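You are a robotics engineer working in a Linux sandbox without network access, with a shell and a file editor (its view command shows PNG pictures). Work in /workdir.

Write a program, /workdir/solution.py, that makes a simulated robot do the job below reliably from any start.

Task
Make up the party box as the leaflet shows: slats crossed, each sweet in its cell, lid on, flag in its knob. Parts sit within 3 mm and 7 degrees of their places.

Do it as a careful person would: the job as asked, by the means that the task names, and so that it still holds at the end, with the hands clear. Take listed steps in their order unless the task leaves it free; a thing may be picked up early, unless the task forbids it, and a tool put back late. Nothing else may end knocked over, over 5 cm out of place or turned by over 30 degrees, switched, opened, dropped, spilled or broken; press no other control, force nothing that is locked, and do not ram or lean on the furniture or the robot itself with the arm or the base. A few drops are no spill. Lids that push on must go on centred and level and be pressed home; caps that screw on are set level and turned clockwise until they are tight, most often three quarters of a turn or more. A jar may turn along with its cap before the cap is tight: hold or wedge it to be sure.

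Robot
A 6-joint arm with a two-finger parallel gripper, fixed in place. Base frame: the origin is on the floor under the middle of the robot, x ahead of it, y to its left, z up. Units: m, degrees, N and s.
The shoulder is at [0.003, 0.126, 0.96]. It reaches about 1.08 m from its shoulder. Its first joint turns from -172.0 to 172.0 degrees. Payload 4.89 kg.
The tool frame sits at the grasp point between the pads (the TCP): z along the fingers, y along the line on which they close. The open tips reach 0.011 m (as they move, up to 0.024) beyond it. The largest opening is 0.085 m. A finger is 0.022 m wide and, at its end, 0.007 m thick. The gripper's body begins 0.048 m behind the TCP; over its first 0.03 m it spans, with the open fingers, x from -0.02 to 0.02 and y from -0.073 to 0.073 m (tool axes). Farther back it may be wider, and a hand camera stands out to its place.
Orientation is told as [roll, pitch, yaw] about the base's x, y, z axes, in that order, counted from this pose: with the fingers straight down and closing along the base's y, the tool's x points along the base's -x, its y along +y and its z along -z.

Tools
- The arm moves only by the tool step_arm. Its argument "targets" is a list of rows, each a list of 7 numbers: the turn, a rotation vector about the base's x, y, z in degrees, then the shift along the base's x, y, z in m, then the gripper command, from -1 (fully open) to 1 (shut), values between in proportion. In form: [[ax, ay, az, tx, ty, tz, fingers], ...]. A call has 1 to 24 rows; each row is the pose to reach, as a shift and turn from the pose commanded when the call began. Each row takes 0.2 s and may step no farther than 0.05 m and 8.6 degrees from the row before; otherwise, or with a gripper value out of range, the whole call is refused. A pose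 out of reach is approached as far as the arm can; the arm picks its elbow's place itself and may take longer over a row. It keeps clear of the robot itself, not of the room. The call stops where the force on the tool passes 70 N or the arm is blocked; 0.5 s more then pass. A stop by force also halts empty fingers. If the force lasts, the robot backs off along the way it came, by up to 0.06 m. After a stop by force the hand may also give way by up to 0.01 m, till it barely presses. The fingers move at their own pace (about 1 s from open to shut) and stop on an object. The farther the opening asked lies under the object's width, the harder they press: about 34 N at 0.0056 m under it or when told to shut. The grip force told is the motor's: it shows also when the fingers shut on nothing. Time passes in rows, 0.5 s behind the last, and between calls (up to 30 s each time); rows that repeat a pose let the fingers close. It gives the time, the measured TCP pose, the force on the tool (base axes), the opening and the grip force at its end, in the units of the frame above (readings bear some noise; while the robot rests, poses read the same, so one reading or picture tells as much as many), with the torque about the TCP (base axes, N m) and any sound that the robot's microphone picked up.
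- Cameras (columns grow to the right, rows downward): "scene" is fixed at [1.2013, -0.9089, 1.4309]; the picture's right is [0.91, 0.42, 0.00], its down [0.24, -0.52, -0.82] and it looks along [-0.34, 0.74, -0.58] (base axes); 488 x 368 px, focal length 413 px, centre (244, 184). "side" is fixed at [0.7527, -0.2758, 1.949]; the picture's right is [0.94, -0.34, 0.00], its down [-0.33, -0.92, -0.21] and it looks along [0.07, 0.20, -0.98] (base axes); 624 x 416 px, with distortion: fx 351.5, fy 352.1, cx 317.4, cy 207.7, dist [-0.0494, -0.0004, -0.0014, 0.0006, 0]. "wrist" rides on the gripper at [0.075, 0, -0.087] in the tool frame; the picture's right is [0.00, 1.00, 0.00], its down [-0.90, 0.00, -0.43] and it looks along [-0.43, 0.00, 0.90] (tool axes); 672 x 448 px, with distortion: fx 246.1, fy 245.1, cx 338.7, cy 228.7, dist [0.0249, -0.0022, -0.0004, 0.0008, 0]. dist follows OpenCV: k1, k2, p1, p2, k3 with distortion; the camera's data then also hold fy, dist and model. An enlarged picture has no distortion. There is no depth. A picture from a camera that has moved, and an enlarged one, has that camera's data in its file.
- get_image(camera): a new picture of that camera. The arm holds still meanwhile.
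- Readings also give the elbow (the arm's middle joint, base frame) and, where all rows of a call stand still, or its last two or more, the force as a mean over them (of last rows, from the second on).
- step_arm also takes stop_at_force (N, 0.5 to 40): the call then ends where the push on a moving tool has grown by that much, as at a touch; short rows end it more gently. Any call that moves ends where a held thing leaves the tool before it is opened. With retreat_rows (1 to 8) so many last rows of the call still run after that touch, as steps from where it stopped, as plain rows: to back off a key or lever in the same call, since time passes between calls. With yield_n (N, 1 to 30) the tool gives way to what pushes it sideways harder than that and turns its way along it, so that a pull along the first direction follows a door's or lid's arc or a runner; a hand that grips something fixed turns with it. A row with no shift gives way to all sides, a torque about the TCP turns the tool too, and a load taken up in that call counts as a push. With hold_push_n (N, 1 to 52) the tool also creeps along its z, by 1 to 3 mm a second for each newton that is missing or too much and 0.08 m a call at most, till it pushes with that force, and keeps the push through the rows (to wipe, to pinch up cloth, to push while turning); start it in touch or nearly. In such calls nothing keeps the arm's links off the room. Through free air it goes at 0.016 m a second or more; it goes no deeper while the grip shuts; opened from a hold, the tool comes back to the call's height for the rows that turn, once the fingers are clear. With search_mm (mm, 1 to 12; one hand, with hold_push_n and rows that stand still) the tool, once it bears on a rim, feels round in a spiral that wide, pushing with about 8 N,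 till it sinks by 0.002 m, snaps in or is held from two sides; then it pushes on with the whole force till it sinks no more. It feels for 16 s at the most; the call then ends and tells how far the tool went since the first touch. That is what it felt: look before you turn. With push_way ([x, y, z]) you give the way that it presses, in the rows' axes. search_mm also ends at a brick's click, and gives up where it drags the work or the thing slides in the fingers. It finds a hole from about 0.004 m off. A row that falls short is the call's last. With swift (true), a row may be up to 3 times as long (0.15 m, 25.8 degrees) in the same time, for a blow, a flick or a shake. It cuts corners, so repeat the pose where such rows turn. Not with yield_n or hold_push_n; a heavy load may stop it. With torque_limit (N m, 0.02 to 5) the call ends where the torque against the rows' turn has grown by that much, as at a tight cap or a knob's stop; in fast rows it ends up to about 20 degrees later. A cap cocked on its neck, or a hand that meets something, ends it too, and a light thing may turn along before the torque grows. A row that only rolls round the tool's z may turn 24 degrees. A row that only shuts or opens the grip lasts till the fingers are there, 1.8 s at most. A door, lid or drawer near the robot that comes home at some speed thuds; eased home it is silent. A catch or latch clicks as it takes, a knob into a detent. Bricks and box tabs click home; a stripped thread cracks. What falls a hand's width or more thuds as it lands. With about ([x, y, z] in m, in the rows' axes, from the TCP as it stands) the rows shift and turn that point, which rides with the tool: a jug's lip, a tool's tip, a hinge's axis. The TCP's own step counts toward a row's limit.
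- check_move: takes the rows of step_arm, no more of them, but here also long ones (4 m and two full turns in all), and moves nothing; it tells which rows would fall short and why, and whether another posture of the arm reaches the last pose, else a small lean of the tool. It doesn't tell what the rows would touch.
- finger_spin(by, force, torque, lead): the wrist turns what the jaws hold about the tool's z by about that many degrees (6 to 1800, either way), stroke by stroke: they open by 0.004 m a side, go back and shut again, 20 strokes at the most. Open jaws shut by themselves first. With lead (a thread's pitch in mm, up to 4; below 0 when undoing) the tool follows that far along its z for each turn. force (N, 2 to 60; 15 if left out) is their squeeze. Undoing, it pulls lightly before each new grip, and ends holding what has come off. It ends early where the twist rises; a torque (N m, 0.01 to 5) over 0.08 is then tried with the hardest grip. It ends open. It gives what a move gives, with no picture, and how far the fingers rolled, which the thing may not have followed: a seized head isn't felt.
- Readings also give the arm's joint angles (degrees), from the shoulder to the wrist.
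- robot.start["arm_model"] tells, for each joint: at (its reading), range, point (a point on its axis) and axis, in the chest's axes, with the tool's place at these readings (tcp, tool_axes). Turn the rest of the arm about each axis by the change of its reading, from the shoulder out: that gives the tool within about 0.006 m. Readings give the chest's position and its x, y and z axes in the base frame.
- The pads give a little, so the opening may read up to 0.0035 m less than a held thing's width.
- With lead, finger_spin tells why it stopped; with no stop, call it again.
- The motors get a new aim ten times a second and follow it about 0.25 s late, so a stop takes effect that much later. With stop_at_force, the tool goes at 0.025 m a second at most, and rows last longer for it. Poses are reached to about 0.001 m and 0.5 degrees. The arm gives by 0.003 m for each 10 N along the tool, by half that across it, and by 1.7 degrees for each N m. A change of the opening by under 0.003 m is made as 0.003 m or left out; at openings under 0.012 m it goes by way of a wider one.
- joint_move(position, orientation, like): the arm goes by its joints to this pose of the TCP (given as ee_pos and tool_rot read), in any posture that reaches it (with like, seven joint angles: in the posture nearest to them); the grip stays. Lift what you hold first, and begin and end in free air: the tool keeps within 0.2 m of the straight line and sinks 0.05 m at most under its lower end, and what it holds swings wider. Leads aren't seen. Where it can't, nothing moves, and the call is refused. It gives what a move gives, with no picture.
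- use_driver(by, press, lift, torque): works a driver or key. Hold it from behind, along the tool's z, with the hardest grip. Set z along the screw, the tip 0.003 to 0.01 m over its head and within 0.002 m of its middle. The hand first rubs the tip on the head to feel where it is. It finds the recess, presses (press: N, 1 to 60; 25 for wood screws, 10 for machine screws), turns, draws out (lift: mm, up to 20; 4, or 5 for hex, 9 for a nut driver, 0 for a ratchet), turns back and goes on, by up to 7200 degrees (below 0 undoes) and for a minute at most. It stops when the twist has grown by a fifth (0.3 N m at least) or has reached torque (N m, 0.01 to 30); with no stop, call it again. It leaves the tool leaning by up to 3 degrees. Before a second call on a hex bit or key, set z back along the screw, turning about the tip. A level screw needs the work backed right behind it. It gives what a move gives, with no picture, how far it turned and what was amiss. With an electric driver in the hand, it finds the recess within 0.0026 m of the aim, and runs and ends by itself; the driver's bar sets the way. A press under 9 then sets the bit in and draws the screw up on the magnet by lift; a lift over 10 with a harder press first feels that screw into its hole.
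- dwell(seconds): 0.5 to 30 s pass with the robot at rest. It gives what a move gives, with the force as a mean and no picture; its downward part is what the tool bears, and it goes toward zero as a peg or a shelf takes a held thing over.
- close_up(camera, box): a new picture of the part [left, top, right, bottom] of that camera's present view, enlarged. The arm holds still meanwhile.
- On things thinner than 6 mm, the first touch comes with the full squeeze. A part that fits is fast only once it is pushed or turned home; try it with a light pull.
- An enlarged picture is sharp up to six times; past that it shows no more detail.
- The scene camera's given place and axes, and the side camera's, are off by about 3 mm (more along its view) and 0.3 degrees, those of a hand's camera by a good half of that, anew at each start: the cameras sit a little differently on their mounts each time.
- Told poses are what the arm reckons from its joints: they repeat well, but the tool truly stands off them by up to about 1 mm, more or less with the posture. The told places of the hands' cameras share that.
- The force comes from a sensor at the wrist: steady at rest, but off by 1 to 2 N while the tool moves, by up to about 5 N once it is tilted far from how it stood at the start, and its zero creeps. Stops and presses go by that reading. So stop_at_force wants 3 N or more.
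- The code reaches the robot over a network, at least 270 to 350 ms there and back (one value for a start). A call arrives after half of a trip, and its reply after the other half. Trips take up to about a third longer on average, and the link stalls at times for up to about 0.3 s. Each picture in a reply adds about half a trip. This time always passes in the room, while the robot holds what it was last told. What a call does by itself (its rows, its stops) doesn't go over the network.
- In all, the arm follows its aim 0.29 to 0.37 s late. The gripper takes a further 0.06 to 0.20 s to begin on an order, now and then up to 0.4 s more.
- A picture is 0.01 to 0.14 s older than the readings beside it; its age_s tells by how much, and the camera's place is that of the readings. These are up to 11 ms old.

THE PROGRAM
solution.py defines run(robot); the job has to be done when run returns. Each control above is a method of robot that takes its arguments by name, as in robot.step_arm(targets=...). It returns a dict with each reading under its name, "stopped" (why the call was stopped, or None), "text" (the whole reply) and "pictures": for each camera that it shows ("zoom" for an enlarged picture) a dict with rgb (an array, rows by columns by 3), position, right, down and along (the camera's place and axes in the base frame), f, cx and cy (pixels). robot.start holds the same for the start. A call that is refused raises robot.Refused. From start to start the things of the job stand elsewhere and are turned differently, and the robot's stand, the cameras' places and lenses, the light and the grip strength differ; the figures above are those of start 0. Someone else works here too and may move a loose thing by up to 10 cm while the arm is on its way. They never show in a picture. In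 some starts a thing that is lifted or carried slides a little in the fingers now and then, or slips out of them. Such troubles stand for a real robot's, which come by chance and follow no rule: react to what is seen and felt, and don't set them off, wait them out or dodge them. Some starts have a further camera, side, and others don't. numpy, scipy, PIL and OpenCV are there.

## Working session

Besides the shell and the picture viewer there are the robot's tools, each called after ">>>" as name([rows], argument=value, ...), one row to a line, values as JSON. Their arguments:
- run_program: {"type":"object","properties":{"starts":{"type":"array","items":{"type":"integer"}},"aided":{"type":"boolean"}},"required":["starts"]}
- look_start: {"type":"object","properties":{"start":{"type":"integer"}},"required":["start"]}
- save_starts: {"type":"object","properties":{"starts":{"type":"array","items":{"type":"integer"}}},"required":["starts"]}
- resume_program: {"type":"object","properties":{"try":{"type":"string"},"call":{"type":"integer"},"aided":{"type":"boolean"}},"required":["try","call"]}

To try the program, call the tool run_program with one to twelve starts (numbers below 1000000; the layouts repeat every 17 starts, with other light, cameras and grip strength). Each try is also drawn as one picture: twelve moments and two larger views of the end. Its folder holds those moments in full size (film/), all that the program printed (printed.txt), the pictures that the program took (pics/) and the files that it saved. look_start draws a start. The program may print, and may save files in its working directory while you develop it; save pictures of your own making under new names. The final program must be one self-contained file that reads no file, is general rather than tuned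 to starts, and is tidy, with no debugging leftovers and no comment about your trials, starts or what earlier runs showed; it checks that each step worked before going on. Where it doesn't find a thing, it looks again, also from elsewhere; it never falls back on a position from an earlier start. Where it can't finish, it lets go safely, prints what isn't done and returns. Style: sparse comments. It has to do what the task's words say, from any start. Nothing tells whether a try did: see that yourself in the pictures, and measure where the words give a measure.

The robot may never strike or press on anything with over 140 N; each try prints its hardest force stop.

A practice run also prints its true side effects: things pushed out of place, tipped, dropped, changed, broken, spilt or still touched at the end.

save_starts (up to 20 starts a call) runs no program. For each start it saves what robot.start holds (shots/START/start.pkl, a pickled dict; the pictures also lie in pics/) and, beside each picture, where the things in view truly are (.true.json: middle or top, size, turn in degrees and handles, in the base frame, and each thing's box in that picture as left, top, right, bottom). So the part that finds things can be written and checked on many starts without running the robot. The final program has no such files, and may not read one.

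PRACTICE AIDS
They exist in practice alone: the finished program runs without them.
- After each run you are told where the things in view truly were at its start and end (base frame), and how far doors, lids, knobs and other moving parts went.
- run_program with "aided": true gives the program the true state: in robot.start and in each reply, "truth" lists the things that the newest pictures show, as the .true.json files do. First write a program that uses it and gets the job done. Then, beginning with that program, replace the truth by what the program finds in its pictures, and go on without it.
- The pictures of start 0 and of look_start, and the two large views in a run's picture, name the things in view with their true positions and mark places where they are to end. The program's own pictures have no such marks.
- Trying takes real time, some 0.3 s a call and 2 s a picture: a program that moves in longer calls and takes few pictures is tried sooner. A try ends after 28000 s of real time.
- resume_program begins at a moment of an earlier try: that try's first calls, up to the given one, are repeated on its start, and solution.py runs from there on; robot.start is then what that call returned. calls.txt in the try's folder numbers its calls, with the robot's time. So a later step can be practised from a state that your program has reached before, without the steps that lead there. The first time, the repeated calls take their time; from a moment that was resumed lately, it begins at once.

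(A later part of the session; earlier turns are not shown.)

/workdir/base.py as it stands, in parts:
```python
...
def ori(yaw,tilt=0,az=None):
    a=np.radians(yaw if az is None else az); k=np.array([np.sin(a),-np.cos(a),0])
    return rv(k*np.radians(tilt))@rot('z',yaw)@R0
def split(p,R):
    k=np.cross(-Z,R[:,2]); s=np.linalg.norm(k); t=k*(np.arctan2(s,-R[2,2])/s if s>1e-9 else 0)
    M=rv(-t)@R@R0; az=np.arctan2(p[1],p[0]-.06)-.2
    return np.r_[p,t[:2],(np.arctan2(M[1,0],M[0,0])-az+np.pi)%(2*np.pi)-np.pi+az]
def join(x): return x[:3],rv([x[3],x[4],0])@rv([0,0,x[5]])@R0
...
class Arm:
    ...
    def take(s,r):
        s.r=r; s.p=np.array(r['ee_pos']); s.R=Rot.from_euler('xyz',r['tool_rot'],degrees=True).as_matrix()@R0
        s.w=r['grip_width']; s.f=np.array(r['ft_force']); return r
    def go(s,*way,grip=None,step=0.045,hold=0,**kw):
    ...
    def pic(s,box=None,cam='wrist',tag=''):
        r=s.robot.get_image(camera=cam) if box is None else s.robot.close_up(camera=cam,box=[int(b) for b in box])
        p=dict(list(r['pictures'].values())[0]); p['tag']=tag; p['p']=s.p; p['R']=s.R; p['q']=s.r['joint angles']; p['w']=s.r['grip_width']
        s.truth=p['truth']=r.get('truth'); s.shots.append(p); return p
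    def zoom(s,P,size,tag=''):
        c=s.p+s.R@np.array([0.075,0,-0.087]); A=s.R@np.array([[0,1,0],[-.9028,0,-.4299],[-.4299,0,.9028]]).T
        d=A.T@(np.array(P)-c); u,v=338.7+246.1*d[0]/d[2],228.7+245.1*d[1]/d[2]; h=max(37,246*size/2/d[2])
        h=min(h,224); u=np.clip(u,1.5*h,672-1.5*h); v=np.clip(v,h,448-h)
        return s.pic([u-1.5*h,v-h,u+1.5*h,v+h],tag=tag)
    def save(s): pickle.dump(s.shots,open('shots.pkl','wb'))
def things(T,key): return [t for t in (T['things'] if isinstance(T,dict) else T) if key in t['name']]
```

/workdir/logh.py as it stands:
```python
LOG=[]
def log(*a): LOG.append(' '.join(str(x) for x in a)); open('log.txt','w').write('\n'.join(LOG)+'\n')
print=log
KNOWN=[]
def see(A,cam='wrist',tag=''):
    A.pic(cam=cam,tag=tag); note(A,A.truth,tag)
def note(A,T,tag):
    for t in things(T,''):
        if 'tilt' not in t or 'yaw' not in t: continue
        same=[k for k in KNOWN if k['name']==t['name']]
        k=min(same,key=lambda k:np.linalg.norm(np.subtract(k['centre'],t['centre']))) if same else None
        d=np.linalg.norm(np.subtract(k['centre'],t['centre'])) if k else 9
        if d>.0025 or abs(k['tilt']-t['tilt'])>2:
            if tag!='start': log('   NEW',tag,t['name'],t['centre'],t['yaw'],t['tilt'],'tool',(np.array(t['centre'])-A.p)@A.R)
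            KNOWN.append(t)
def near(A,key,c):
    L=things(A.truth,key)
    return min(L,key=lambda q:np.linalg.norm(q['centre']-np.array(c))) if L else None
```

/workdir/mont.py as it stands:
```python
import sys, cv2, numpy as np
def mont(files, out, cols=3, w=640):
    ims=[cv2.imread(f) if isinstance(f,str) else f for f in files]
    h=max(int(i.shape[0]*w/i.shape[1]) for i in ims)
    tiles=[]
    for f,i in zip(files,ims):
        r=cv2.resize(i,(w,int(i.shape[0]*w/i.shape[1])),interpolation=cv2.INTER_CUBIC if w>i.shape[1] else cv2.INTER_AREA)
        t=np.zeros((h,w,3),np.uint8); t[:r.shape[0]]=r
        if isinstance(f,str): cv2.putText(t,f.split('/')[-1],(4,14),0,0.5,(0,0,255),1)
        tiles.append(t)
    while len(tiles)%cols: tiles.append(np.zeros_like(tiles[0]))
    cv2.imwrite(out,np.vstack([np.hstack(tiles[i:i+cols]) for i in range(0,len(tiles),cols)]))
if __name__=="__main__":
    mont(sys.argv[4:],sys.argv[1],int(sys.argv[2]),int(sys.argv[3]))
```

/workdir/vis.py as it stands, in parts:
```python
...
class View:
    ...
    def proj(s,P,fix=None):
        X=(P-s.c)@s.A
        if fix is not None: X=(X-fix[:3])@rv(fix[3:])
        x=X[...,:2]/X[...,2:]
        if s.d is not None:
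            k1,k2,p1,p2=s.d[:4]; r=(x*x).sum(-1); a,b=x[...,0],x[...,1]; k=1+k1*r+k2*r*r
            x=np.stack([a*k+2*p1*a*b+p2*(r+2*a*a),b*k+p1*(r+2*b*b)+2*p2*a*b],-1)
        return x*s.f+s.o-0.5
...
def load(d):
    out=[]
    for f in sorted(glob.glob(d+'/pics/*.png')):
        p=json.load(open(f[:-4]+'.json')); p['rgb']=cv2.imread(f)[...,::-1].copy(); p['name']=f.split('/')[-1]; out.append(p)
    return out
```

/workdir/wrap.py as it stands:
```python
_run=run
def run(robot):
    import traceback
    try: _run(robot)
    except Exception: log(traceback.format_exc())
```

View /workdir/v/a.png

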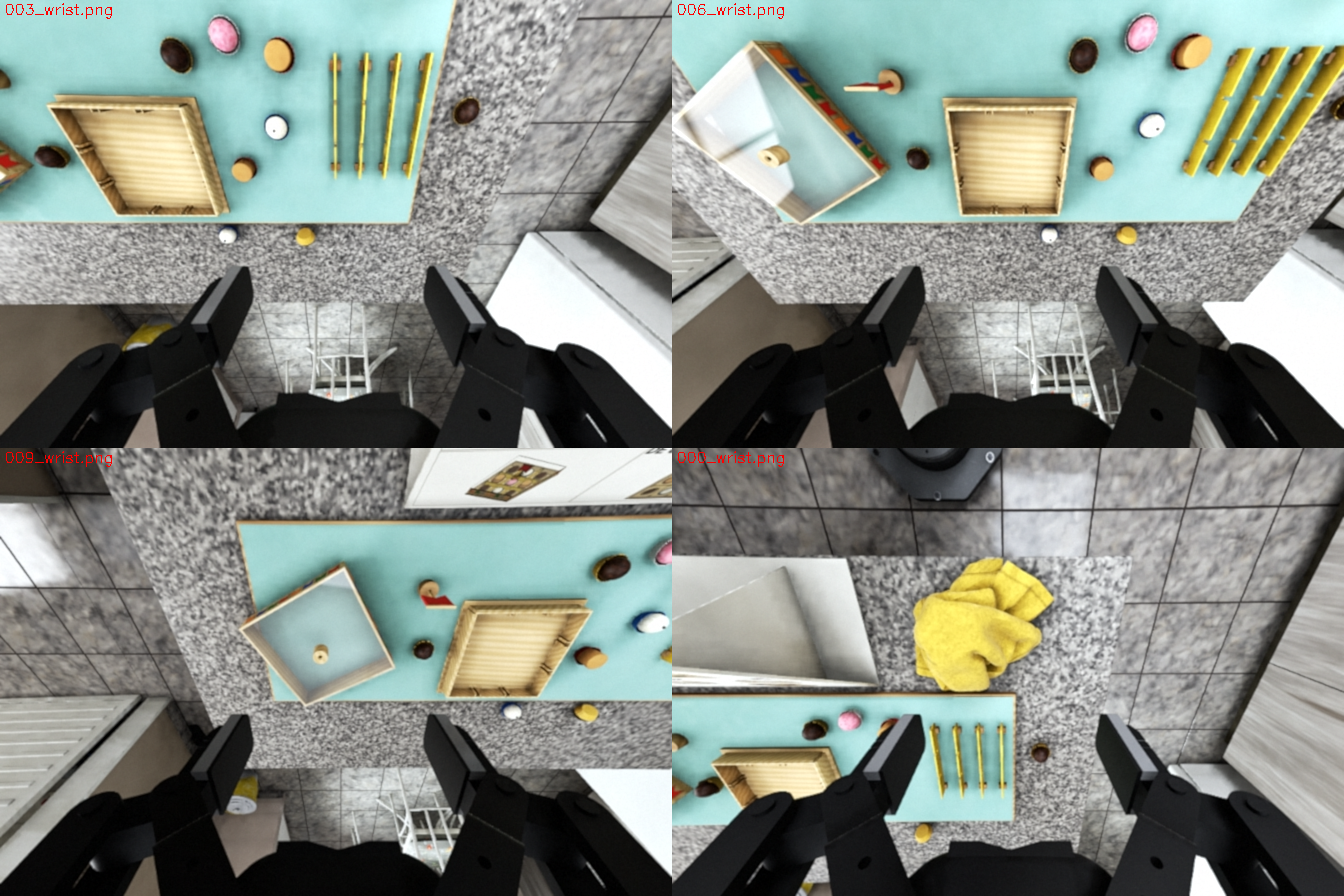

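View /workdir/v/b.png

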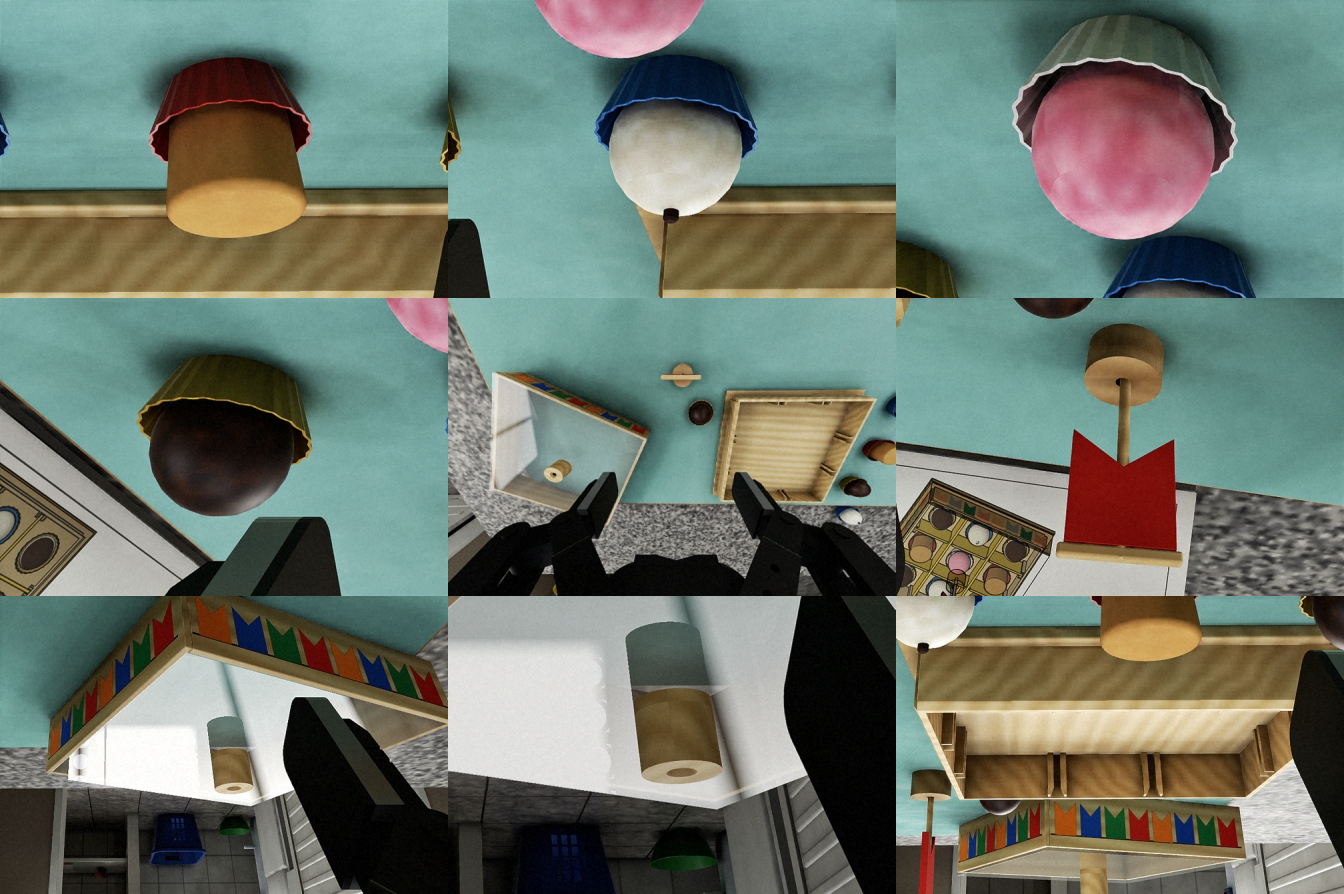

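```bash
cd /workdir; cat > t1.py <<'E'
from vis import *
from mont import mont
from scipy.spatial.transform import Rotation as Rot
Bs={0:(.825,-.13),1:(.825,-.18),2:(.875,-.23),3:(.825,-.13),4:(.825,-.23),5:(.775,-.23),6:(.875,-.18),7:(.875,-.13),8:(.875,-.23),9:(.875,-.13),10:(.775,-.18),11:(.925,-.13),12:(.925,-.13),13:(.925,-.08),14:(.875,-.18),15:(.825,-.28),16:(.875,-.23)}
ims=[]
for n in range(17):
    s=pickle.load(open(f'shots/{n}/start.pkl','rb'))
    R=Rot.from_euler('xyz',s['tool_rot'],degrees=True).as_matrix()@np.diag([-1.,1,-1]); w=s['pictures']['wrist']
    if n<17: print(n,((np.array(w['position'])-s['ee_pos'])@R*1000).round(1),(np.array(w['along'])@R).round(3),round(w['f']),w['rgb'].shape,np.round(s['pictures']['scene']['position'],2),list(s['pictures']))
    if n in(0,2,5,8,11,13,15,16):
        v=View(s['pictures']['scene']); X,Y=np.meshgrid(np.arange(-.6,.5,.005),np.arange(-.9,.8,.005),indexing='ij')
        uv=v.proj(np.stack([X+Bs[n][0],Y+Bs[n][1],X*0+.74],-1)).astype(np.float32)
        im=cv2.remap(v.rgb[...,::-1].copy(),uv[...,0],uv[...,1],cv2.INTER_LINEAR)
        for y in(-.8,-.6,0,.6): im[:,int((y+.9)/.005)]=(0,0,255)
        for x in(-.41,0,.3): im[int((x+.6)/.005)]=(0,0,255)
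        ims.append(im)
mont(ims,'v/a.png',4,340)
print([k for k in s])
E
python3 t1.py
```

```text
0 [ 74.6  -1.1 -87.8] [-0.431  0.002  0.902] 246 (448, 672, 3) [ 1.2  -0.91  1.43] ['scene', 'wrist', 'side']
1 [ 75.4   1.2 -87.8] [-0.432  0.001  0.902] 246 (448, 672, 3) [1.16 0.53 1.51] ['scene', 'wrist', 'side']
2 [ 74.9   1.7 -87.6] [-0.43   0.     0.903] 246 (448, 672, 3) [ 1.34 -0.76  1.56] ['scene', 'wrist', 'side']
3 [ 76.    0.9 -87.8] [-0.43   0.001  0.903] 246 (448, 672, 3) [1.29 0.47 1.54] ['scene', 'wrist', 'side']
4 [ 75.1  -1.5 -87.8] [-0.432 -0.001  0.902] 246 (448, 672, 3) [1.08 0.38 1.66] ['scene', 'wrist', 'side']
5 [ 75.   -1.8 -87.7] [-0.431  0.     0.902] 246 (448, 672, 3) [ 1.04 -0.96  1.48] ['scene', 'wrist', 'side']
6 [ 76.8  -0.  -87.7] [-0.43  -0.     0.903] 246 (448, 672, 3) [ 1.45 -0.85  1.83] ['scene', 'wrist', 'side']
7 [ 74.9  -1.3 -87.8] [-0.43  -0.     0.903] 246 (448, 672, 3) [ 1.4  -0.83  1.93] ['scene', 'wrist', 'side']
8 [ 76.3  -0.7 -87.9] [-0.43   0.     0.903] 246 (448, 672, 3) [ 1.09 -0.7   1.71] ['scene', 'wrist', 'side']
9 [ 75.8   1.1 -87.7] [-0.43  -0.001  0.903] 246 (448, 672, 3) [ 1.26 -0.54  1.68] ['scene', 'wrist', 'side']
10 [ 76.3  -0.6 -88.2] [-0.431 -0.     0.902] 246 (448, 672, 3) [1.32 0.4  1.49] ['scene', 'wrist', 'side']
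11 [ 74.7  -1.2 -87.8] [-0.43   0.     0.903] 246 (448, 672, 3) [1.36 0.38 1.56] ['scene', 'wrist', 'side']
12 [ 75.9   1.1 -87.9] [-0.429  0.002  0.903] 246 (448, 672, 3) [1.12 0.62 1.44] ['scene', 'wrist', 'side']
13 [ 73.7  -0.7 -87.6] [-0.429  0.     0.903] 246 (448, 672, 3) [ 1.32 -0.66  1.49] ['scene', 'wrist', 'side']
14 [ 76.2   0.  -87.7] [-0.43   0.     0.903] 246 (448, 672, 3) [ 1.31 -0.9   1.4 ] ['scene', 'wrist', 'side']
15 [ 76.2   0.2 -87.5] [-0.43   0.002  0.903] 246 (448, 672, 3) [ 1.38 -0.89  1.44] ['scene', 'wrist', 'side']
16 [ 74.3  -1.2 -88. ] [-0.431  0.     0.902] 246 (448, 672, 3) [1.35 0.37 1.61] ['scene', 'wrist', 'side']
['stopped', 'text', 'time_s', 'ee_pos', 'tool_rot', 'ft_force', 'wrist_torque', 'grip_width', 'grip_force', 'joint angles', 'elbow', 'chest position', 'chest axes', 'pictures', 'arm_model']
```

View /workdir/v/a.png

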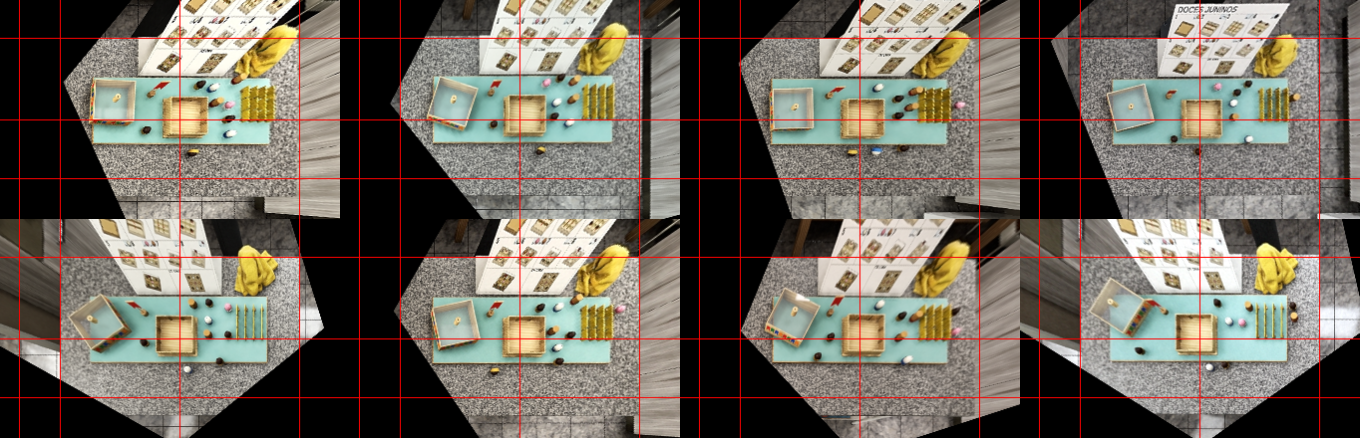

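```bash
cd /workdir; cat > e8.py <<'E'
def run(robot):
    A=Arm(robot); T=robot.start['truth']
    sl=sorted(t['centre'] for t in things(T,'slat')); B=np.array([sl[0][0]+0.065,sl[0][1]-0.295,0.7575])
    A.go(([A.p[0],A.p[1],1.12],None))
    for P,R in(([B[0]-.13,B[1]+.33,1.09],ori(0,8)),([B[0]-.13,B[1],1.09],ori(0,8)),([B[0]-.13,B[1]-.3,1.09],ori(0,8)),([.78,B[1]-.1,1.06],ori(90)),([.82,B[1]+.15,1.06],ori(-90))):
        A.go((P,R),grip=.085); A.pic(tag='over')
    r=robot.get_image(camera='wrist'); log([k for k in r],r['tool_rot'],r['ee_pos'],r['joint angles'])
    A.go(([B[0],B[1],.85],ori(0))); A.pic([180,190,498,402],tag='fb'); A.pic(tag='box'); A.zoom([B[0]-.084,B[1]+.028,.78],.03,'groove'); A.go(([B[0]-.005,B[1]+.028,.85],ori(0)));A.zoom([B[0]-.084,B[1]+.028,.78],.03,'groove')
    A.go(([B[0],B[1],.88],ori(0)),grip=.02)
    def mv(d,rows=1,**kw):
        p,R=A.p,A.R; d=np.array(d,float)
        A.take(robot.step_arm(targets=[[0,0,0,*map(float,d*(i+1)/rows),.5] for i in range(rows)],**kw))
        return np.r_[(A.p-p-d)*1000,np.degrees(Rot.from_matrix(A.R@R.T).as_rotvec())]
    for name,d,rows,kw in(('zero',[0,0,0],1,{}),('x.3',[.0003,0,0],1,{}),('y.3',[0,.0003,0],1,{}),('x1',[.001,0,0],1,{}),('z3',[0,0,-.003],1,{}),('z10',[0,0,-.01],3,{}),('z10f',[0,0,-.01],3,{'stop_at_force':4}),('z30',[0,0,-.03],2,{}),('y40',[0,.04,0],2,{})):
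        E=np.array([mv(np.array(d)*(1 if i%4<2 or abs(sum(d))<.002 else -1)*(-1 if name=='z30' else 1),rows,**kw) for i in range(8)])
        log(name,'mean',E.mean(0).round(2),'sd',E.std(0).round(2),'x',E[:,0].round(1),'y',E[:,1].round(1))
    A.save()
E
cat base.py logh.py e8.py wrap.py > solution.py
```

```text
(no output)
```

>>> run_program(starts=[12], aided=true)

```text
start 12: the program ran to its end; ended at 24 s after 13 calls; force stops 0; side effects: none; picture: runs/015_start12/film.png
truly, at the start (base frame, m): divider slat middle [0.86, 0.165, 0.764], turned -180.0 degrees; divider slat middle [0.86, 0.205, 0.764], turned -180.0 degrees; divider slat middle [0.86, 0.245, 0.764], turned -180.0 degrees; divider slat middle [0.86, 0.285, 0.764], turned -180.0 degrees; chocolate sweet middle [1.072, -0.046, 0.757], turned 99.0 degrees; chocolate sweet middle [0.908, 0.125, 0.769], turned 101.0 degrees; chocolate sweet middle [0.78, -0.045, 0.769], turned 29.0 degrees; chocolate sweet middle [1.002, -0.422, 0.769], turned -39.0 degrees; coconut sweet middle [1.094, 0.044, 0.757], turned 166.0 degrees; coconut sweet middle [0.864, 0.024, 0.769], turned 125.0 degrees; peanut fudge middle [0.92, 0.025, 0.768], turned 90.0 degrees; peanut fudge middle [0.748, 0.102, 0.768], turned -143.0 degrees; strawberry sweet middle [0.85, 0.095, 0.769], turned 90.0 degrees; window lid middle [0.85, -0.45, 0.785], turned 90.0 degrees; little flag middle [0.81, -0.292, 0.794], turned 90.0 degrees; sweets leaflet middle [0.61, -0.13, 0.873], turned 90.0 degrees
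truly, at the end (base frame, m): divider slat middle [0.86, 0.165, 0.764], turned -180.0 degrees; divider slat middle [0.86, 0.205, 0.764], turned -180.0 degrees; divider slat middle [0.86, 0.245, 0.764], turned -180.0 degrees; divider slat middle [0.86, 0.285, 0.764], turned -180.0 degrees; chocolate sweet middle [1.072, -0.046, 0.757], turned 99.0 degrees; chocolate sweet middle [0.908, 0.125, 0.769], turned 101.0 degrees; chocolate sweet middle [0.78, -0.045, 0.769], turned 29.0 degrees; chocolate sweet middle [1.002, -0.422, 0.769], turned -39.0 degrees; coconut sweet middle [1.094, 0.044, 0.757], turned 166.0 degrees; coconut sweet middle [0.864, 0.024, 0.769], turned 125.0 degrees; peanut fudge middle [0.92, 0.025, 0.768], turned 90.0 degrees; peanut fudge middle [0.748, 0.102, 0.768], turned -143.0 degrees; strawberry sweet middle [0.85, 0.095, 0.769], turned 90.0 degrees; window lid middle [0.85, -0.45, 0.785], turned 90.0 degrees; little flag middle [0.81, -0.292, 0.794], turned 90.0 degrees; sweets leaflet middle [0.61, -0.13, 0.873], turned 90.0 degrees
```

```bash
cd /workdir; cat runs/015_start12/log.txt | cut -c1-400; tail -3 runs/015_start12/calls.txt | cut -c1-300
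```

```text
Traceback (most recent call last):
  File "solution.py", line 87, in run
    try: _run(robot)
         ~~~~^^^^^^^
  File "solution.py", line 73, in run
    r=robot.get_image(camera='wrist'); log([k for k in r],r['tool_rot'],r['ee_pos'],r['joint angles'])
                                                          ~^^^^^^^^^^^^
KeyError: 'tool_rot'

11 22.9 s step_arm
12 23.2 s get_image
13 23.9 s get_image
```

```bash
cd /workdir; sed -i "s/log(\[k for k in r\],r\['tool_rot'\],r\['ee_pos'\],r\['joint angles'\])/log([k for k in r],A.r['tool_rot'],A.r['ee_pos'],A.r['joint angles'])/" e8.py; cat base.py logh.py e8.py wrap.py > solution.py
```

```text
(no output)
```

>>> run_program(starts=[2], aided=true)

```text
start 2: the program ran to its end; ended at 131 s after 92 calls; force stops 0; side effects: none; picture: runs/016_start2/film.png
truly, at the start (base frame, m): divider slat middle [0.81, 0.065, 0.764], turned -180.0 degrees; divider slat middle [0.81, 0.105, 0.764], turned -180.0 degrees; divider slat middle [0.81, 0.145, 0.764], turned -180.0 degrees; divider slat middle [0.81, 0.185, 0.764], turned -180.0 degrees; chocolate sweet middle [0.917, -0.379, 0.769], turned -96.0 degrees; chocolate sweet middle [0.88, -0.088, 0.769], turned -117.0 degrees; chocolate sweet middle [0.693, -0.058, 0.769], turned 76.0 degrees; chocolate sweet middle [1.046, -0.148, 0.757], turned 69.0 degrees; coconut sweet middle [0.91, -0.015, 0.769], turned 143.0 degrees; coconut sweet middle [0.813, -0.077, 0.769], turned 8.0 degrees; peanut fudge middle [0.798, 0.0, 0.768], turned -163.0 degrees; peanut fudge middle [0.71, 0.006, 0.768], turned 166.0 degrees; strawberry sweet middle [0.719, -0.127, 0.769], turned -93.0 degrees; window lid middle [0.825, -0.584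, 0.785], turned 162.0 degrees; little flag middle [0.76, -0.392, 0.794], turned 90.0 degrees; sweets leaflet middle [0.56, -0.23, 0.873], turned 90.0 degrees
truly, at the end (base frame, m): divider slat middle [0.81, 0.065, 0.764], turned -180.0 degrees; divider slat middle [0.81, 0.105, 0.764], turned -180.0 degrees; divider slat middle [0.81, 0.145, 0.764], turned -180.0 degrees; divider slat middle [0.81, 0.185, 0.764], turned -180.0 degrees; chocolate sweet middle [0.917, -0.379, 0.769], turned -96.0 degrees; chocolate sweet middle [0.88, -0.088, 0.769], turned -117.0 degrees; chocolate sweet middle [0.693, -0.058, 0.769], turned 76.0 degrees; chocolate sweet middle [1.046, -0.148, 0.757], turned 69.0 degrees; coconut sweet middle [0.91, -0.015, 0.769], turned 143.0 degrees; coconut sweet middle [0.813, -0.077, 0.769], turned 8.0 degrees; peanut fudge middle [0.798, 0.0, 0.768], turned -163.0 degrees; peanut fudge middle [0.71, 0.006, 0.768], turned 166.0 degrees; strawberry sweet middle [0.719, -0.127, 0.769], turned -93.0 degrees; window lid middle [0.825, -0.584, 0.785], turned 162.0 degrees; little flag middle [0.76, -0.392, 0.794], turned 90.0 degrees; sweets box middle [0.875, -0.23, 0.768], turned 90.0 degrees
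```

```bash
cd /workdir; cat runs/016_start2/log.txt | cut -c1-260; python3 -c "
import pickle,cv2
from mont import mont
S=pickle.load(open('runs/016_start2/shots.pkl','rb'))
mont([s['rgb'][...,::-1] for s in S],'v/a.png',3,480)
"
```

```text
['stopped', 'text', 'taken', 'truth', 'pictures'] [0.1, 0.4, -89.9] [0.8203, -0.0799, 1.0603] [-16.2, 37.8, 0.0, 51.3, 89.1, 89.6, 73.7]
zero mean [ 0.   -0.01  0.    0.    0.    0.  ] sd [0.   0.09 0.   0.   0.   0.  ] x [0. 0. 0. 0. 0. 0. 0. 0.] y [-0.1  0.1 -0.1  0.1  0.  -0.1  0.1 -0.1]
x.3 mean [-0.03  0.05  0.01  0.    0.    0.  ] sd [0.36 0.27 0.08 0.   0.   0.  ] x [-0.3  0.3 -0.3  0.4 -0.3 -0.3  0.6 -0.3] y [ 0.1  0.3  0.  -0.5  0.   0.   0.5  0. ]
y.3 mean [ 0.01 -0.11 -0.04  0.    0.    0.  ] sd [0.43 0.33 0.1  0.   0.   0.  ] x [ 0.   0.   0.   0.9 -0.8  0.   0.   0. ] y [-0.3 -0.3 -0.3  0.5  0.4 -0.3 -0.4 -0.2]
x1 mean [0.09 0.09 0.05 0.   0.   0.  ] sd [0.38 0.47 0.17 0.   0.   0.  ] x [-0.3  0.2  0.2 -0.6  0.4 -0.2  0.5  0.5] y [ 0.8 -0.2  0.5 -0.7 -0.1  0.6 -0.1 -0.1]
z3 mean [-0.02  0.    0.01  0.    0.    0.  ] sd [0.08 0.1  0.25 0.   0.   0.  ] x [-0.1  0.  -0.1  0.   0.1  0.1 -0.1 -0.1] y [ 0.1  0.   0.  -0.2  0.   0.1  0.1 -0.1]
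z10 mean [0.01 0.01 0.01 0.   0.   0.  ] sd [0.2  0.26 0.42 0.   0.   0.  ] x [ 0.1  0.1 -0.4  0.   0.3  0.1 -0.2  0.1] y [ 0.2 -0.4  0.4 -0.1 -0.2 -0.2  0.2  0.2]
z10f mean [-0.02 -0.04 -0.02  0.    0.    0.  ] sd [0.28 0.3  0.65 0.   0.05 0.  ] x [-0.3 -0.4  0.5  0.   0.   0.1 -0.3  0.2] y [ 0.  -0.6  0.5 -0.2  0.2 -0.2  0.   0. ]
z30 mean [-0.03  0.01  0.01  0.    0.    0.  ] sd [0.16 0.15 0.25 0.   0.   0.  ] x [-0.1 -0.3  0.1  0.2 -0.2  0.   0.   0.1] y [ 0.2  0.1 -0.2 -0.1  0.2  0.1 -0.2  0. ]
y40 mean [-0.01  0.01  0.04  0.01 -0.   -0.  ] sd [0.45 0.35 0.55 0.13 0.05 0.  ] x [-0.7  0.4 -0.5  0.7 -0.1  0.  -0.3  0.4] y [ 0.3  0.2 -0.4  0.1  0.2  0.  -0.7  0.4]
```

View /workdir/v/a.png

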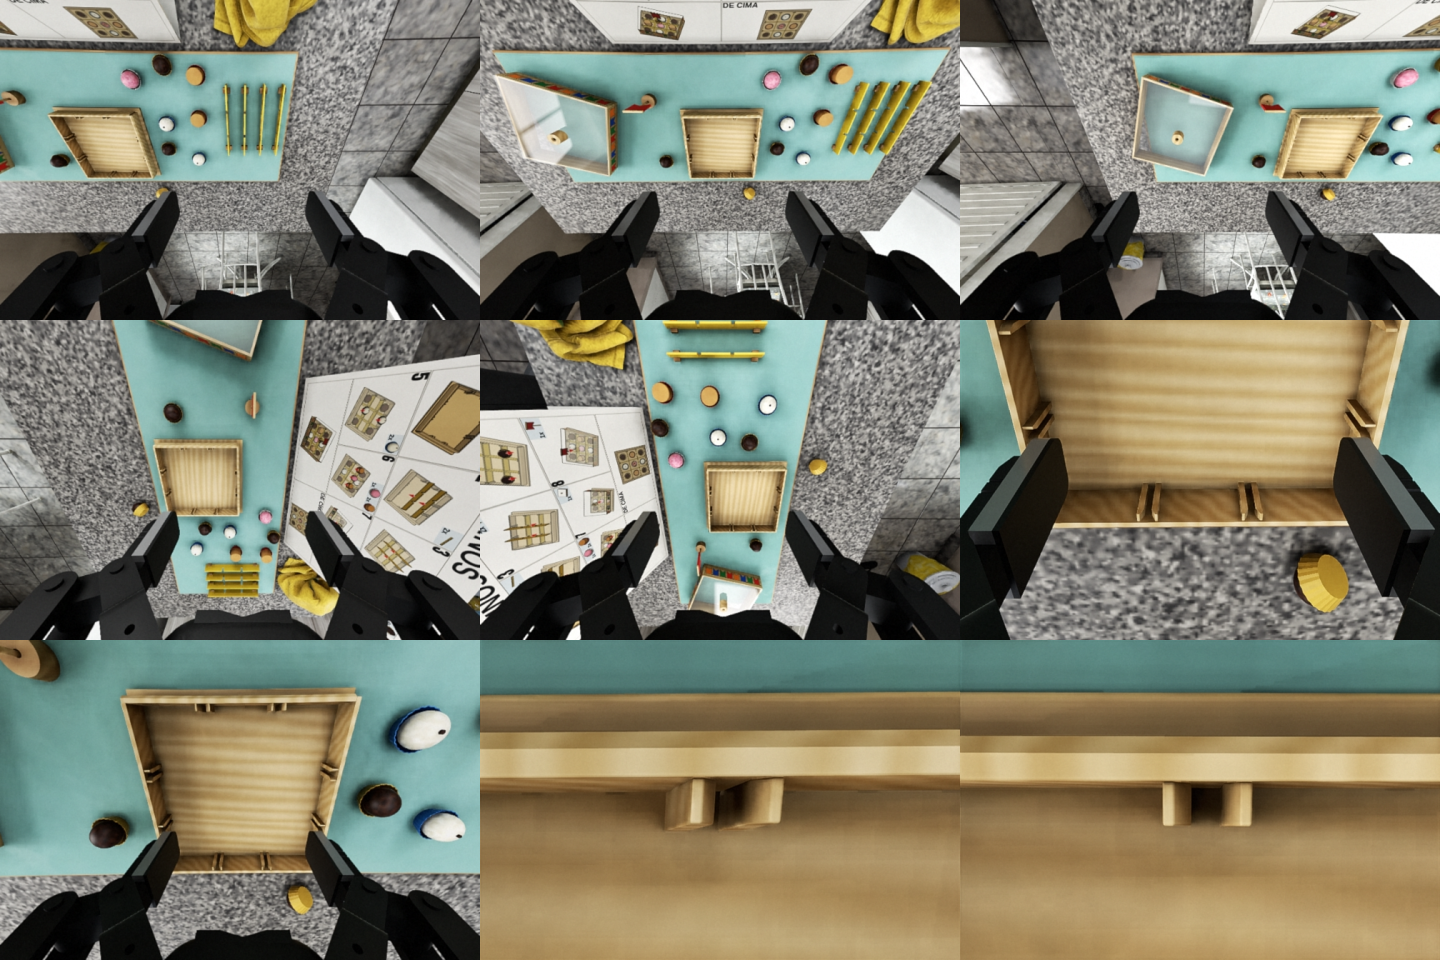

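```bash
mkdir -p /workdir/src; cd /workdir; cat > src/a_geo.py <<'E'
"""Makes up the party box: slats crossed, sweets in their cells, lid on, flag in its knob."""
from functools import lru_cache
from itertools import product

import cv2
import numpy as np
from numpy.linalg import inv, norm
from scipy.optimize import least_squares
from scipy.spatial import ConvexHull
from scipy.spatial.transform import Rotation

X, Y, Z = np.eye(3)
RNG = np.random.default_rng(0)


class Setback(Exception):
    """A step did not work; the scene has to be looked at afresh."""


# ---------------------------------------------------------------- poses (4 x 4 matrices)

def pose(R, p=(0, 0, 0)):
    T = np.eye(4)
    T[:3, :3], T[:3, 3] = R, p
    return T


def shift(x=0.0, y=0.0, z=0.0):
    return pose(np.eye(3), (x, y, z))


def spin(vector):
    return cv2.Rodrigues(np.array(vector, float))[0]


def turn(axis, degrees):
    return pose(spin(axis * np.radians(degrees)))


def at(T, point):
    return pose(T[:3, :3], point)


def apply(T, points):
    return points @ T[:3, :3].T + T[:3, 3]


def unit(v):
    return v / np.maximum(norm(v, axis=-1, keepdims=True), 1e-12)


def angle(a, b):
    return np.degrees(np.arccos(np.clip(a @ b, -1, 1)))


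def heading(v):
    return np.degrees(np.arctan2(v[1], v[0]))


def level(T):
    return at(turn(Z, heading(T[:3, 0])), T[:3, 3])


DOWN = turn(Y, 180)


def hand(yaw, tilt=0.0):
    """Tool orientation: fingers down, then tilted about the closing axis (camera sinks if tilt > 0)."""
    return turn(Z, yaw) @ turn(Y, -tilt) @ DOWN


E
cat > src/b_models.py <<'E'
# ---------------------------------------------------------------- shapes

class Part:
    """A convex solid that shows the given colours (none: clear)."""

    def __init__(self, points, colours=''):
        self.points, self.colours = np.array(points, float), tuple(colours.split())
        self.centre = self.points.mean(0)
        self.hull = hull = ConvexHull(self.points)
        self.planes = np.unique(hull.equations.round(7), axis=0)
        edges = [(np.delete(hull.simplices[f], k), (f, g))
                 for f in range(len(hull.simplices)) for k, g in enumerate(hull.neighbors[f])
                 if g > f and hull.equations[f, :3] @ hull.equations[g, :3] < .9999]
        self.ends = self.points[np.array([e for e, _ in edges])]
        self.sides = np.array([s for _, s in edges])

    def distance(self, points):
        return (points @ self.planes[:, :3].T + self.planes[:, 3]).max(1)

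    def entry(self, eye, rays):
        """How far along each ray from the eye the solid begins; inf for a miss."""
        height = self.planes[:, :3] @ eye + self.planes[:, 3]
        rate = rays @ self.planes[:, :3].T
        t = -height / np.where(abs(rate) < 1e-12, 1e-12, rate)
        first, last = np.where(rate < 0, t, 0).max(1), np.where(rate >= 0, t, np.inf).min(1)
        return np.where(first < last, first, np.inf)

    def outline(self, eye, step):
        """Points on the silhouette, about step radians apart, and the outward normals there."""
        facing = self.hull.equations @ np.append(eye, 1) > 0
        ends = self.ends[facing[self.sides[:, 0]] != facing[self.sides[:, 1]]]
        across = np.cross(unit(ends[:, 0] - eye), unit(ends[:, 1] - eye))
        marks = np.append(0, np.cumsum(norm(across, axis=1)))
        count = int(np.clip(marks[-1] / step, 8, 120)) if len(ends) else 0
        s = (np.arange(count) + .5) * marks[-1] / max(count, 1)
        k = np.searchsorted(marks, s) - 1
        points = ends[k, 0] + (ends[k, 1] - ends[k, 0]) * ((s - marks[k]) / np.diff(marks)[k])[:, None]
        normals = unit(across[k])
        return points, normals * np.sign(((points - self.centre) * normals).sum(1))[:, None]

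    def wire(self, step):
        return np.vstack([np.linspace(a, b, int(norm(b - a) / step) + 2) for a, b in self.ends])

    def scatter(self, count):
        corners = self.points[self.hull.simplices]
        area = norm(np.cross(corners[:, 1] - corners[:, 0], corners[:, 2] - corners[:, 0]), axis=1)
        k = RNG.choice(len(area), count, p=area / area.sum())
        return np.einsum('ni,nij->nj', RNG.dirichlet([1, 1, 1], count), corners[k]), self.hull.equations[k, :3]


def block(xs, ys, zs, colours='', T=np.eye(4)):
    return Part(apply(T, np.array(list(product(xs, ys, zs)))), colours)


def lathe(profile, colours, sides=20):
    angles = np.arange(sides) * 2 * np.pi / sides
    return Part([(r * np.cos(a), r * np.sin(a), z) for r, z in profile for a in angles], colours)


def ring(inner, outer, zs, colours):
    return [block((inner, outer), (-outer, outer), zs, colours, turn(Z, a)) for a in (0, 90, 180, 270)]


def both(half):
    return -half, half


def sweet(cup, filling):
    if filling == 'fudge':
        body = lathe([(.0158, -.012), (.0158, .0155)], filling)
    else:
        body = lathe([(.0163 * np.cos(a), .0007 + .0163 * np.sin(a)) for a in np.linspace(-.6, 1.45, 9)], filling)
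    return [body, lathe([(.0135, -.017), (.0182, -.003)], cup)]


LEAFLET_LEAN = 28.6
SHAPES = {
    'board': [block(both(.165), both(.44), (-.012, 0), 'teal')],
    'box': [block(both(.0962), both(.0962), (0, .0055), 'wood')]
           + ring(.084, .0892, (.0055, .029), 'wood') + ring(.084, .0873, (.029, .032), 'wood'),
    'slat': [block(both(.0835), both(.0015), (-.012, 0), 'yellow')]
            + [block(xs, both(.0015), (0, .012), 'yellow') for xs in ((-.0835, -.03), both(.026), (.03, .0835))],
    'chocolate': sweet('yellow', 'dark'),
    'coconut': sweet('blue', 'white'),
    'strawberry': sweet('white grey', 'pink'),
    'fudge': sweet('red', 'fudge'),
    'lid': [lathe([(.012, .043), (.012, .067)], 'wood'), block(both(.09), both(.09), (.041, .043))]
           + ring(.0905, .0945, (0, .045), 'wood red blue green orange')
           + ring(.0944, .0946, (.012, .032), 'red blue green orange'),
    'flag': [Part([(s * x, y, z) for x, z in ((0, .081), (.0175, .081), (.0175, .045), (0, .056)) for y in both(.002)], 'red')
             for s in (-1, 1)]
            + [lathe([(.002, 0), (.002, .056)], 'wood', 8), block(both(.019), both(.0017), (.081, .085), 'wood')],
    'stand': [lathe([(.012, 0), (.012, .016)], 'wood fudge')],
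    'leaflet': [block(both(.0015), both(.21), (-.296, 0), 'white', shift(-.0455, 0, .265) @ turn(Y, -LEAFLET_LEAN)),
                block(both(.0965), both(.21), (0, .005))],
}


def fingertip(width):
    """How far the fingertips reach beyond the TCP at this opening."""
    return np.sqrt(.057 ** 2 - (width / 2 - .005) ** 2) - .0317


@lru_cache(maxsize=None)
def gripper(width):
    h, t = width / 2, fingertip(width)
    finger = ([(.011, y, z) for y in (h, h + .0066) for z in (t, t - .0375)],
              [(.007, h + .005, t - .006), (.007, h + .011, t - .006), (.0135, h + .031, t - .048), (.0135, h + .001, t - .042)],
              [(.0135, h + .032, t - .048), (.0195, h + .001, t - .04), (.0195, .008, -.075), (.0135, .071, -.085), (.0135, .06, -.095)])
    parts = [Part([(a * x, s * y, z) for x, y, z in link for a in (-1, 1)], 'dark') for link in finger for s in (-1, 1)]
    return parts + [Part([(a * x, s * y, z) for x, y, z in ((.03, .02, -.065), (.03, .042, -.08), (.0375, .03, -.14))
                          for a in (-1, 1) for s in (-1, 1)], 'dark')]


class Thing:
    def __init__(self, kind, T, parts=None):
        self.kind, self.T, self.parts = kind, T, parts or SHAPES[kind]
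        self.corners = np.vstack([part.points for part in self.parts])
        self.score = self.match = 0.0

    @property
    def p(self):
        return self.T[:3, 3]

    @property
    def tilt(self):
        return angle(self.T[:3, 2], Z)

    def distance(self, points):
        local = apply(inv(self.T), points)
        gap = np.maximum(self.corners.min(0) - local, local - self.corners.max(0)).max(1)
        near = gap < .08
        if near.any():
            gap[near] = np.min([part.distance(local[near]) for part in self.parts], axis=0)
        return gap


E
cat > src/c_view.py <<'E'
# ---------------------------------------------------------------- pictures

MOUNT = pose(spin(Y * np.radians(-25.48)) @ np.array([Y, -X, Z]).T, (.075, 0, -.0877))


class View:
    def __init__(self, picture, T=None, fixtures=()):
        """T is the camera's pose; fixtures are the things that ride with the camera."""
        self.rgb, self.fixtures = picture['rgb'], list(fixtures)
        self.image = cv2.GaussianBlur(self.rgb.astype(np.float32), (0, 0), .7)
        self.T = pose(np.array([picture[k] for k in ('right', 'down', 'along')]).T, picture['position']) if T is None else T
        self.f = np.array([picture['f'], picture.get('fy', picture['f'])])
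        self.centre = np.array([picture['cx'], picture['cy']]) - .5
        self.dist = np.array(picture.get('dist') or np.zeros(5), float)
        self.size = np.array(self.rgb.shape[1::-1])

    @property
    def eye(self):
        return self.T[:3, 3]

    def project(self, points):
        c = (points - self.eye) @ self.T[:3, :3]
        depth = np.maximum(c[..., 2], 1e-3)
        a, b = np.clip(c[..., 0] / depth, -2.5, 2.5), np.clip(c[..., 1] / depth, -2.5, 2.5)
        k1, k2, p1, p2 = self.dist[:4]
        r = a * a + b * b
        k = 1 + r * (k1 + k2 * r) + 2 * (p1 * b + p2 * a)
        return np.stack([a * k + p2 * r, b * k + p1 * r], -1) * self.f + self.centre

    def rays(self, pixels):
        K = np.array([[self.f[0], 0, self.centre[0]], [0, self.f[1], self.centre[1]], [0, 0, 1]])
        flat = cv2.undistortPoints(np.array(pixels, float)[:, None], K, self.dist)[:, 0]
        return np.c_[flat, np.ones(len(flat))] @ self.T[:3, :3].T

    def cover(self, things):
        """Mask of the pixels that these things take up."""
        mask = np.zeros(self.rgb.shape[:2], np.uint8)
        for thing in things:
            for part in thing.parts:
                points = apply(thing.T, part.wire(.02))
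                points = points[(points - self.eye) @ self.T[:3, 2] > .005]
                if part.colours and len(points):
                    cv2.fillConvexPoly(mask, cv2.convexHull(self.project(points).round().astype(np.int32)), 1)
        return mask
E
cat > dv.py <<'E'
# dev helpers: load the sources and recorded pictures
import pickle,glob,json,sys,time
src=''.join(open(f).read() for f in sorted(glob.glob('/workdir/src/[a-y]_*.py')))
exec(compile(src,'core','exec'))
from mont import mont
np.set_printoptions(precision=4,suppress=True,linewidth=200)
Bs={0:(.825,-.13),1:(.825,-.18),2:(.875,-.23),3:(.825,-.13),4:(.825,-.23),5:(.775,-.23),6:(.875,-.18),7:(.875,-.13),8:(.875,-.23),9:(.875,-.13),10:(.775,-.18),11:(.925,-.13),12:(.925,-.13),13:(.925,-.08),14:(.875,-.18),15:(.825,-.28),16:(.875,-.23)}
def shots(d): return pickle.load(open(f'/workdir/runs/{d}/shots.pkl','rb'))
def oldview(s,mount=None):
    T=pose(s['R'],s['p']); v=View(s,T@(MOUNT if mount is None else mount),[Thing('gripper',T,gripper(round(s['w'],4)))]); v.tool=T; v.tag=s['tag']; v.truth=s.get('truth'); return v
KEY={'slat':'slat','chocolate':'chocolate','coconut':'coconut','strawberry':'strawberry','fudge':'fudge','lid':'lid','flag':'flag','leaflet':'leaflet','box':'box'}
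OFF={'lid':.0335,'flag':.0425,'box':.016,'leaflet':.133}
def truths(T):
    out=[]
    for t in (T['things'] if isinstance(T,dict) else T or []):
        k=[k for k in KEY if k in t['name']]
        if not k or 'yaw' not in t: continue
        k=k[0]; M=at(turn(Z,0 if k=='leaflet' else t['yaw'])@turn(X,t.get('tilt',0)),t['centre'])@shift(0,0,-OFF.get(k,0))
        th=Thing(k,M); th.true_tilt=t.get('tilt',0); th.centre=np.array(t['centre']); out.append(th)
    return out
def layout(n):
    out=[]
    for f in glob.glob(f'/workdir/shots/{n%17}/pics/*.true.json'):
        for t in truths(json.load(open(f))):
            if not any(o.kind==t.kind and norm(o.p-t.p)<.003 for o in out): out.append(t)
    return out
def draw(v,things,scale=1,col=(255,0,255)):
    im=cv2.resize(v.rgb[...,::-1].copy(),None,fx=scale,fy=scale,interpolation=cv2.INTER_CUBIC)
    for t in things:
        eye=apply(inv(t.T),v.eye)
        for part in t.parts:
            P,N=part.outline(eye,3/v.f[0]/scale)
            for q in (v.project(apply(t.T,P))+.5)*scale-.5:
                if abs(q).max()<1e4: cv2.circle(im,(int(round(q[0])),int(round(q[1]))),1 if scale>1 else 0,col,-1)
    return im
E
cat > t2.py <<'E'
from dv import *
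print(MOUNT)
S=shots('013_start1'); print([(s['tag'],round(s['w'],3)) for s in S][:14])
ims=[]
for s in [shots('016_start2')[6],S[1],S[2],[s for s in S if .045<s['w']<.055][0]]:
    v=oldview(s); im=v.rgb[...,::-1].copy(); im=(255*(im/255)**.6).astype(np.uint8)
    cs,_=cv2.findContours(v.cover(v.fixtures),cv2.RETR_LIST,cv2.CHAIN_APPROX_NONE); cv2.drawContours(im,cs,-1,(0,0,255),1); ims.append(im)
mont(ims,'v/a.png',2,672)
E
python3 t2.py
```

```text
[[ 0.     -0.9027 -0.4302  0.075 ]
 [ 1.      0.      0.      0.    ]
 [ 0.     -0.4302  0.9027 -0.0877]
 [ 0.      0.      0.      1.    ]]
[('start', 0.085), ('pre', 0.019), ('over', 0.003), ('after', 0.015), ('pre', 0.02), ('over', 0.003), ('after', 0.015), ('pre', 0.02), ('over', 0.003), ('after', 0.015), ('pre', 0.02), ('over', 0.003), ('after', 0.015), ('pre', 0.05)]Traceback (most recent call last):
  File "/workdir/t2.py", line 6, in <module>
    v=oldview(s); im=v.rgb[...,::-1].copy(); im=(255*(im/255)**.6).astype(np.uint8)
  File "/workdir/dv.py", line 10, in oldview
    T=pose(s['R'],s['p']); v=View(s,T@(MOUNT if mount is None else mount),[Thing('gripper',T,gripper(round(s['w'],4)))]); v.tool=T; v.tag=s['tag']; v.truth=s.get('truth'); return v
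                             ~~~~^^^^^^^^^^^^^^^^^^^^^^^^^^^^^^^^^^^^^^^^^^^^^^^^^^^^^^^^^^^^^^^^^^^^^^^^^^^^^^^^^^^^^^^
  File "core", line 222, in __init__
ValueError: The truth value of an array with more than one element is ambiguous. Use a.any() or a.all()
```

View /workdir/v/a.png

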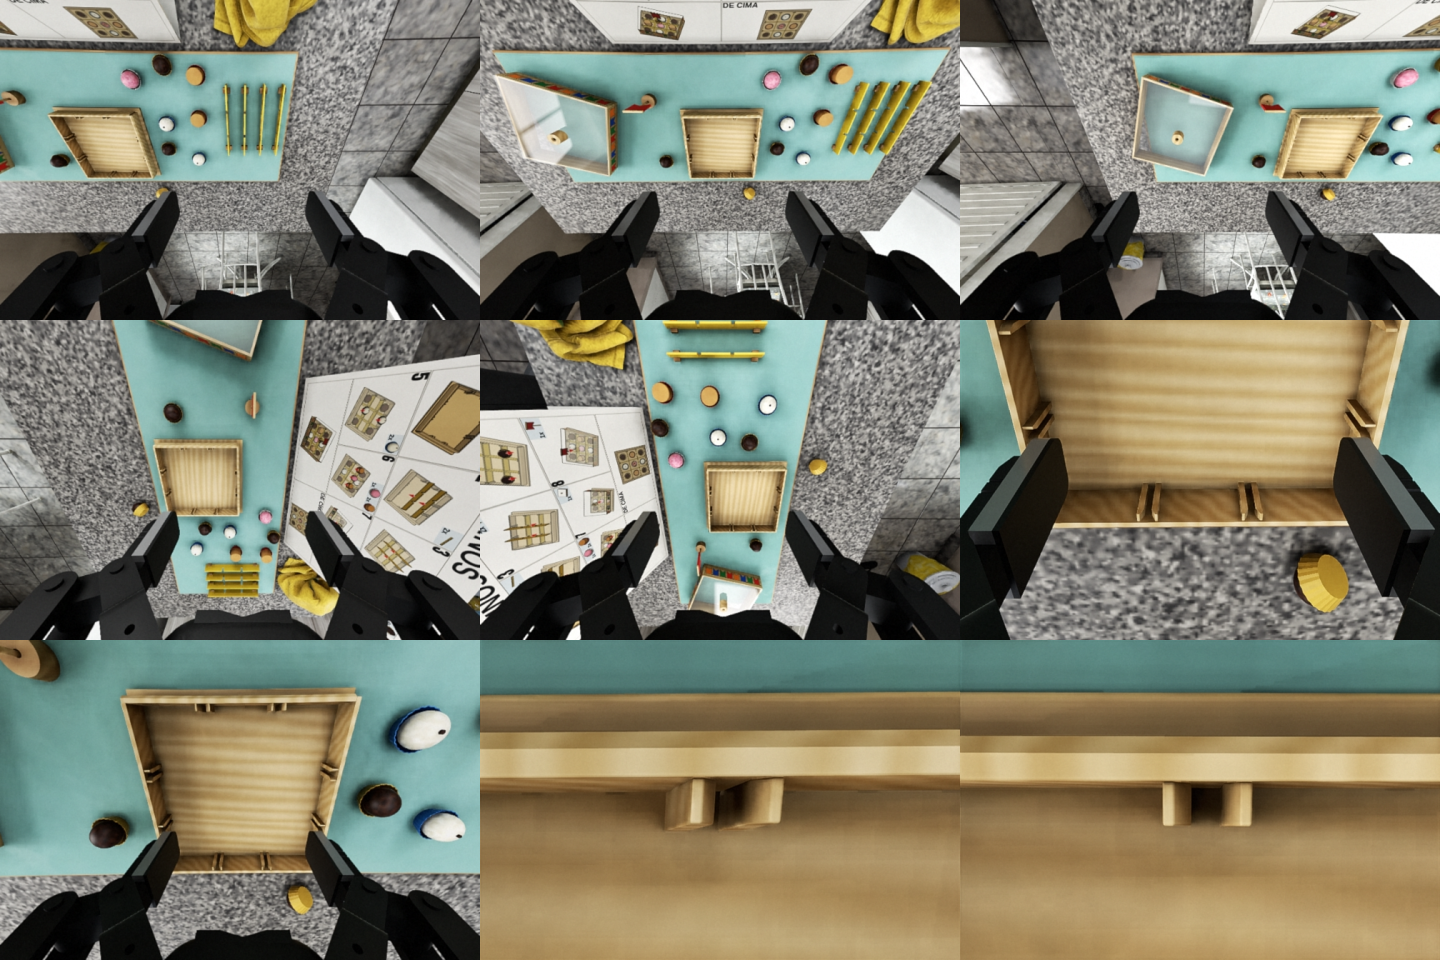

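```bash
cd /workdir; sed -i "s/np.array(picture.get('dist') or np.zeros(5), float)/np.array(picture.get('dist', np.zeros(5)), float)/" src/c_view.py; rm v/a.png; python3 t2.py | tail -1
```

```text
[('start', 0.085), ('pre', 0.019), ('over', 0.003), ('after', 0.015), ('pre', 0.02), ('over', 0.003), ('after', 0.015), ('pre', 0.02), ('over', 0.003), ('after', 0.015), ('pre', 0.02), ('over', 0.003), ('after', 0.015), ('pre', 0.05)]
```

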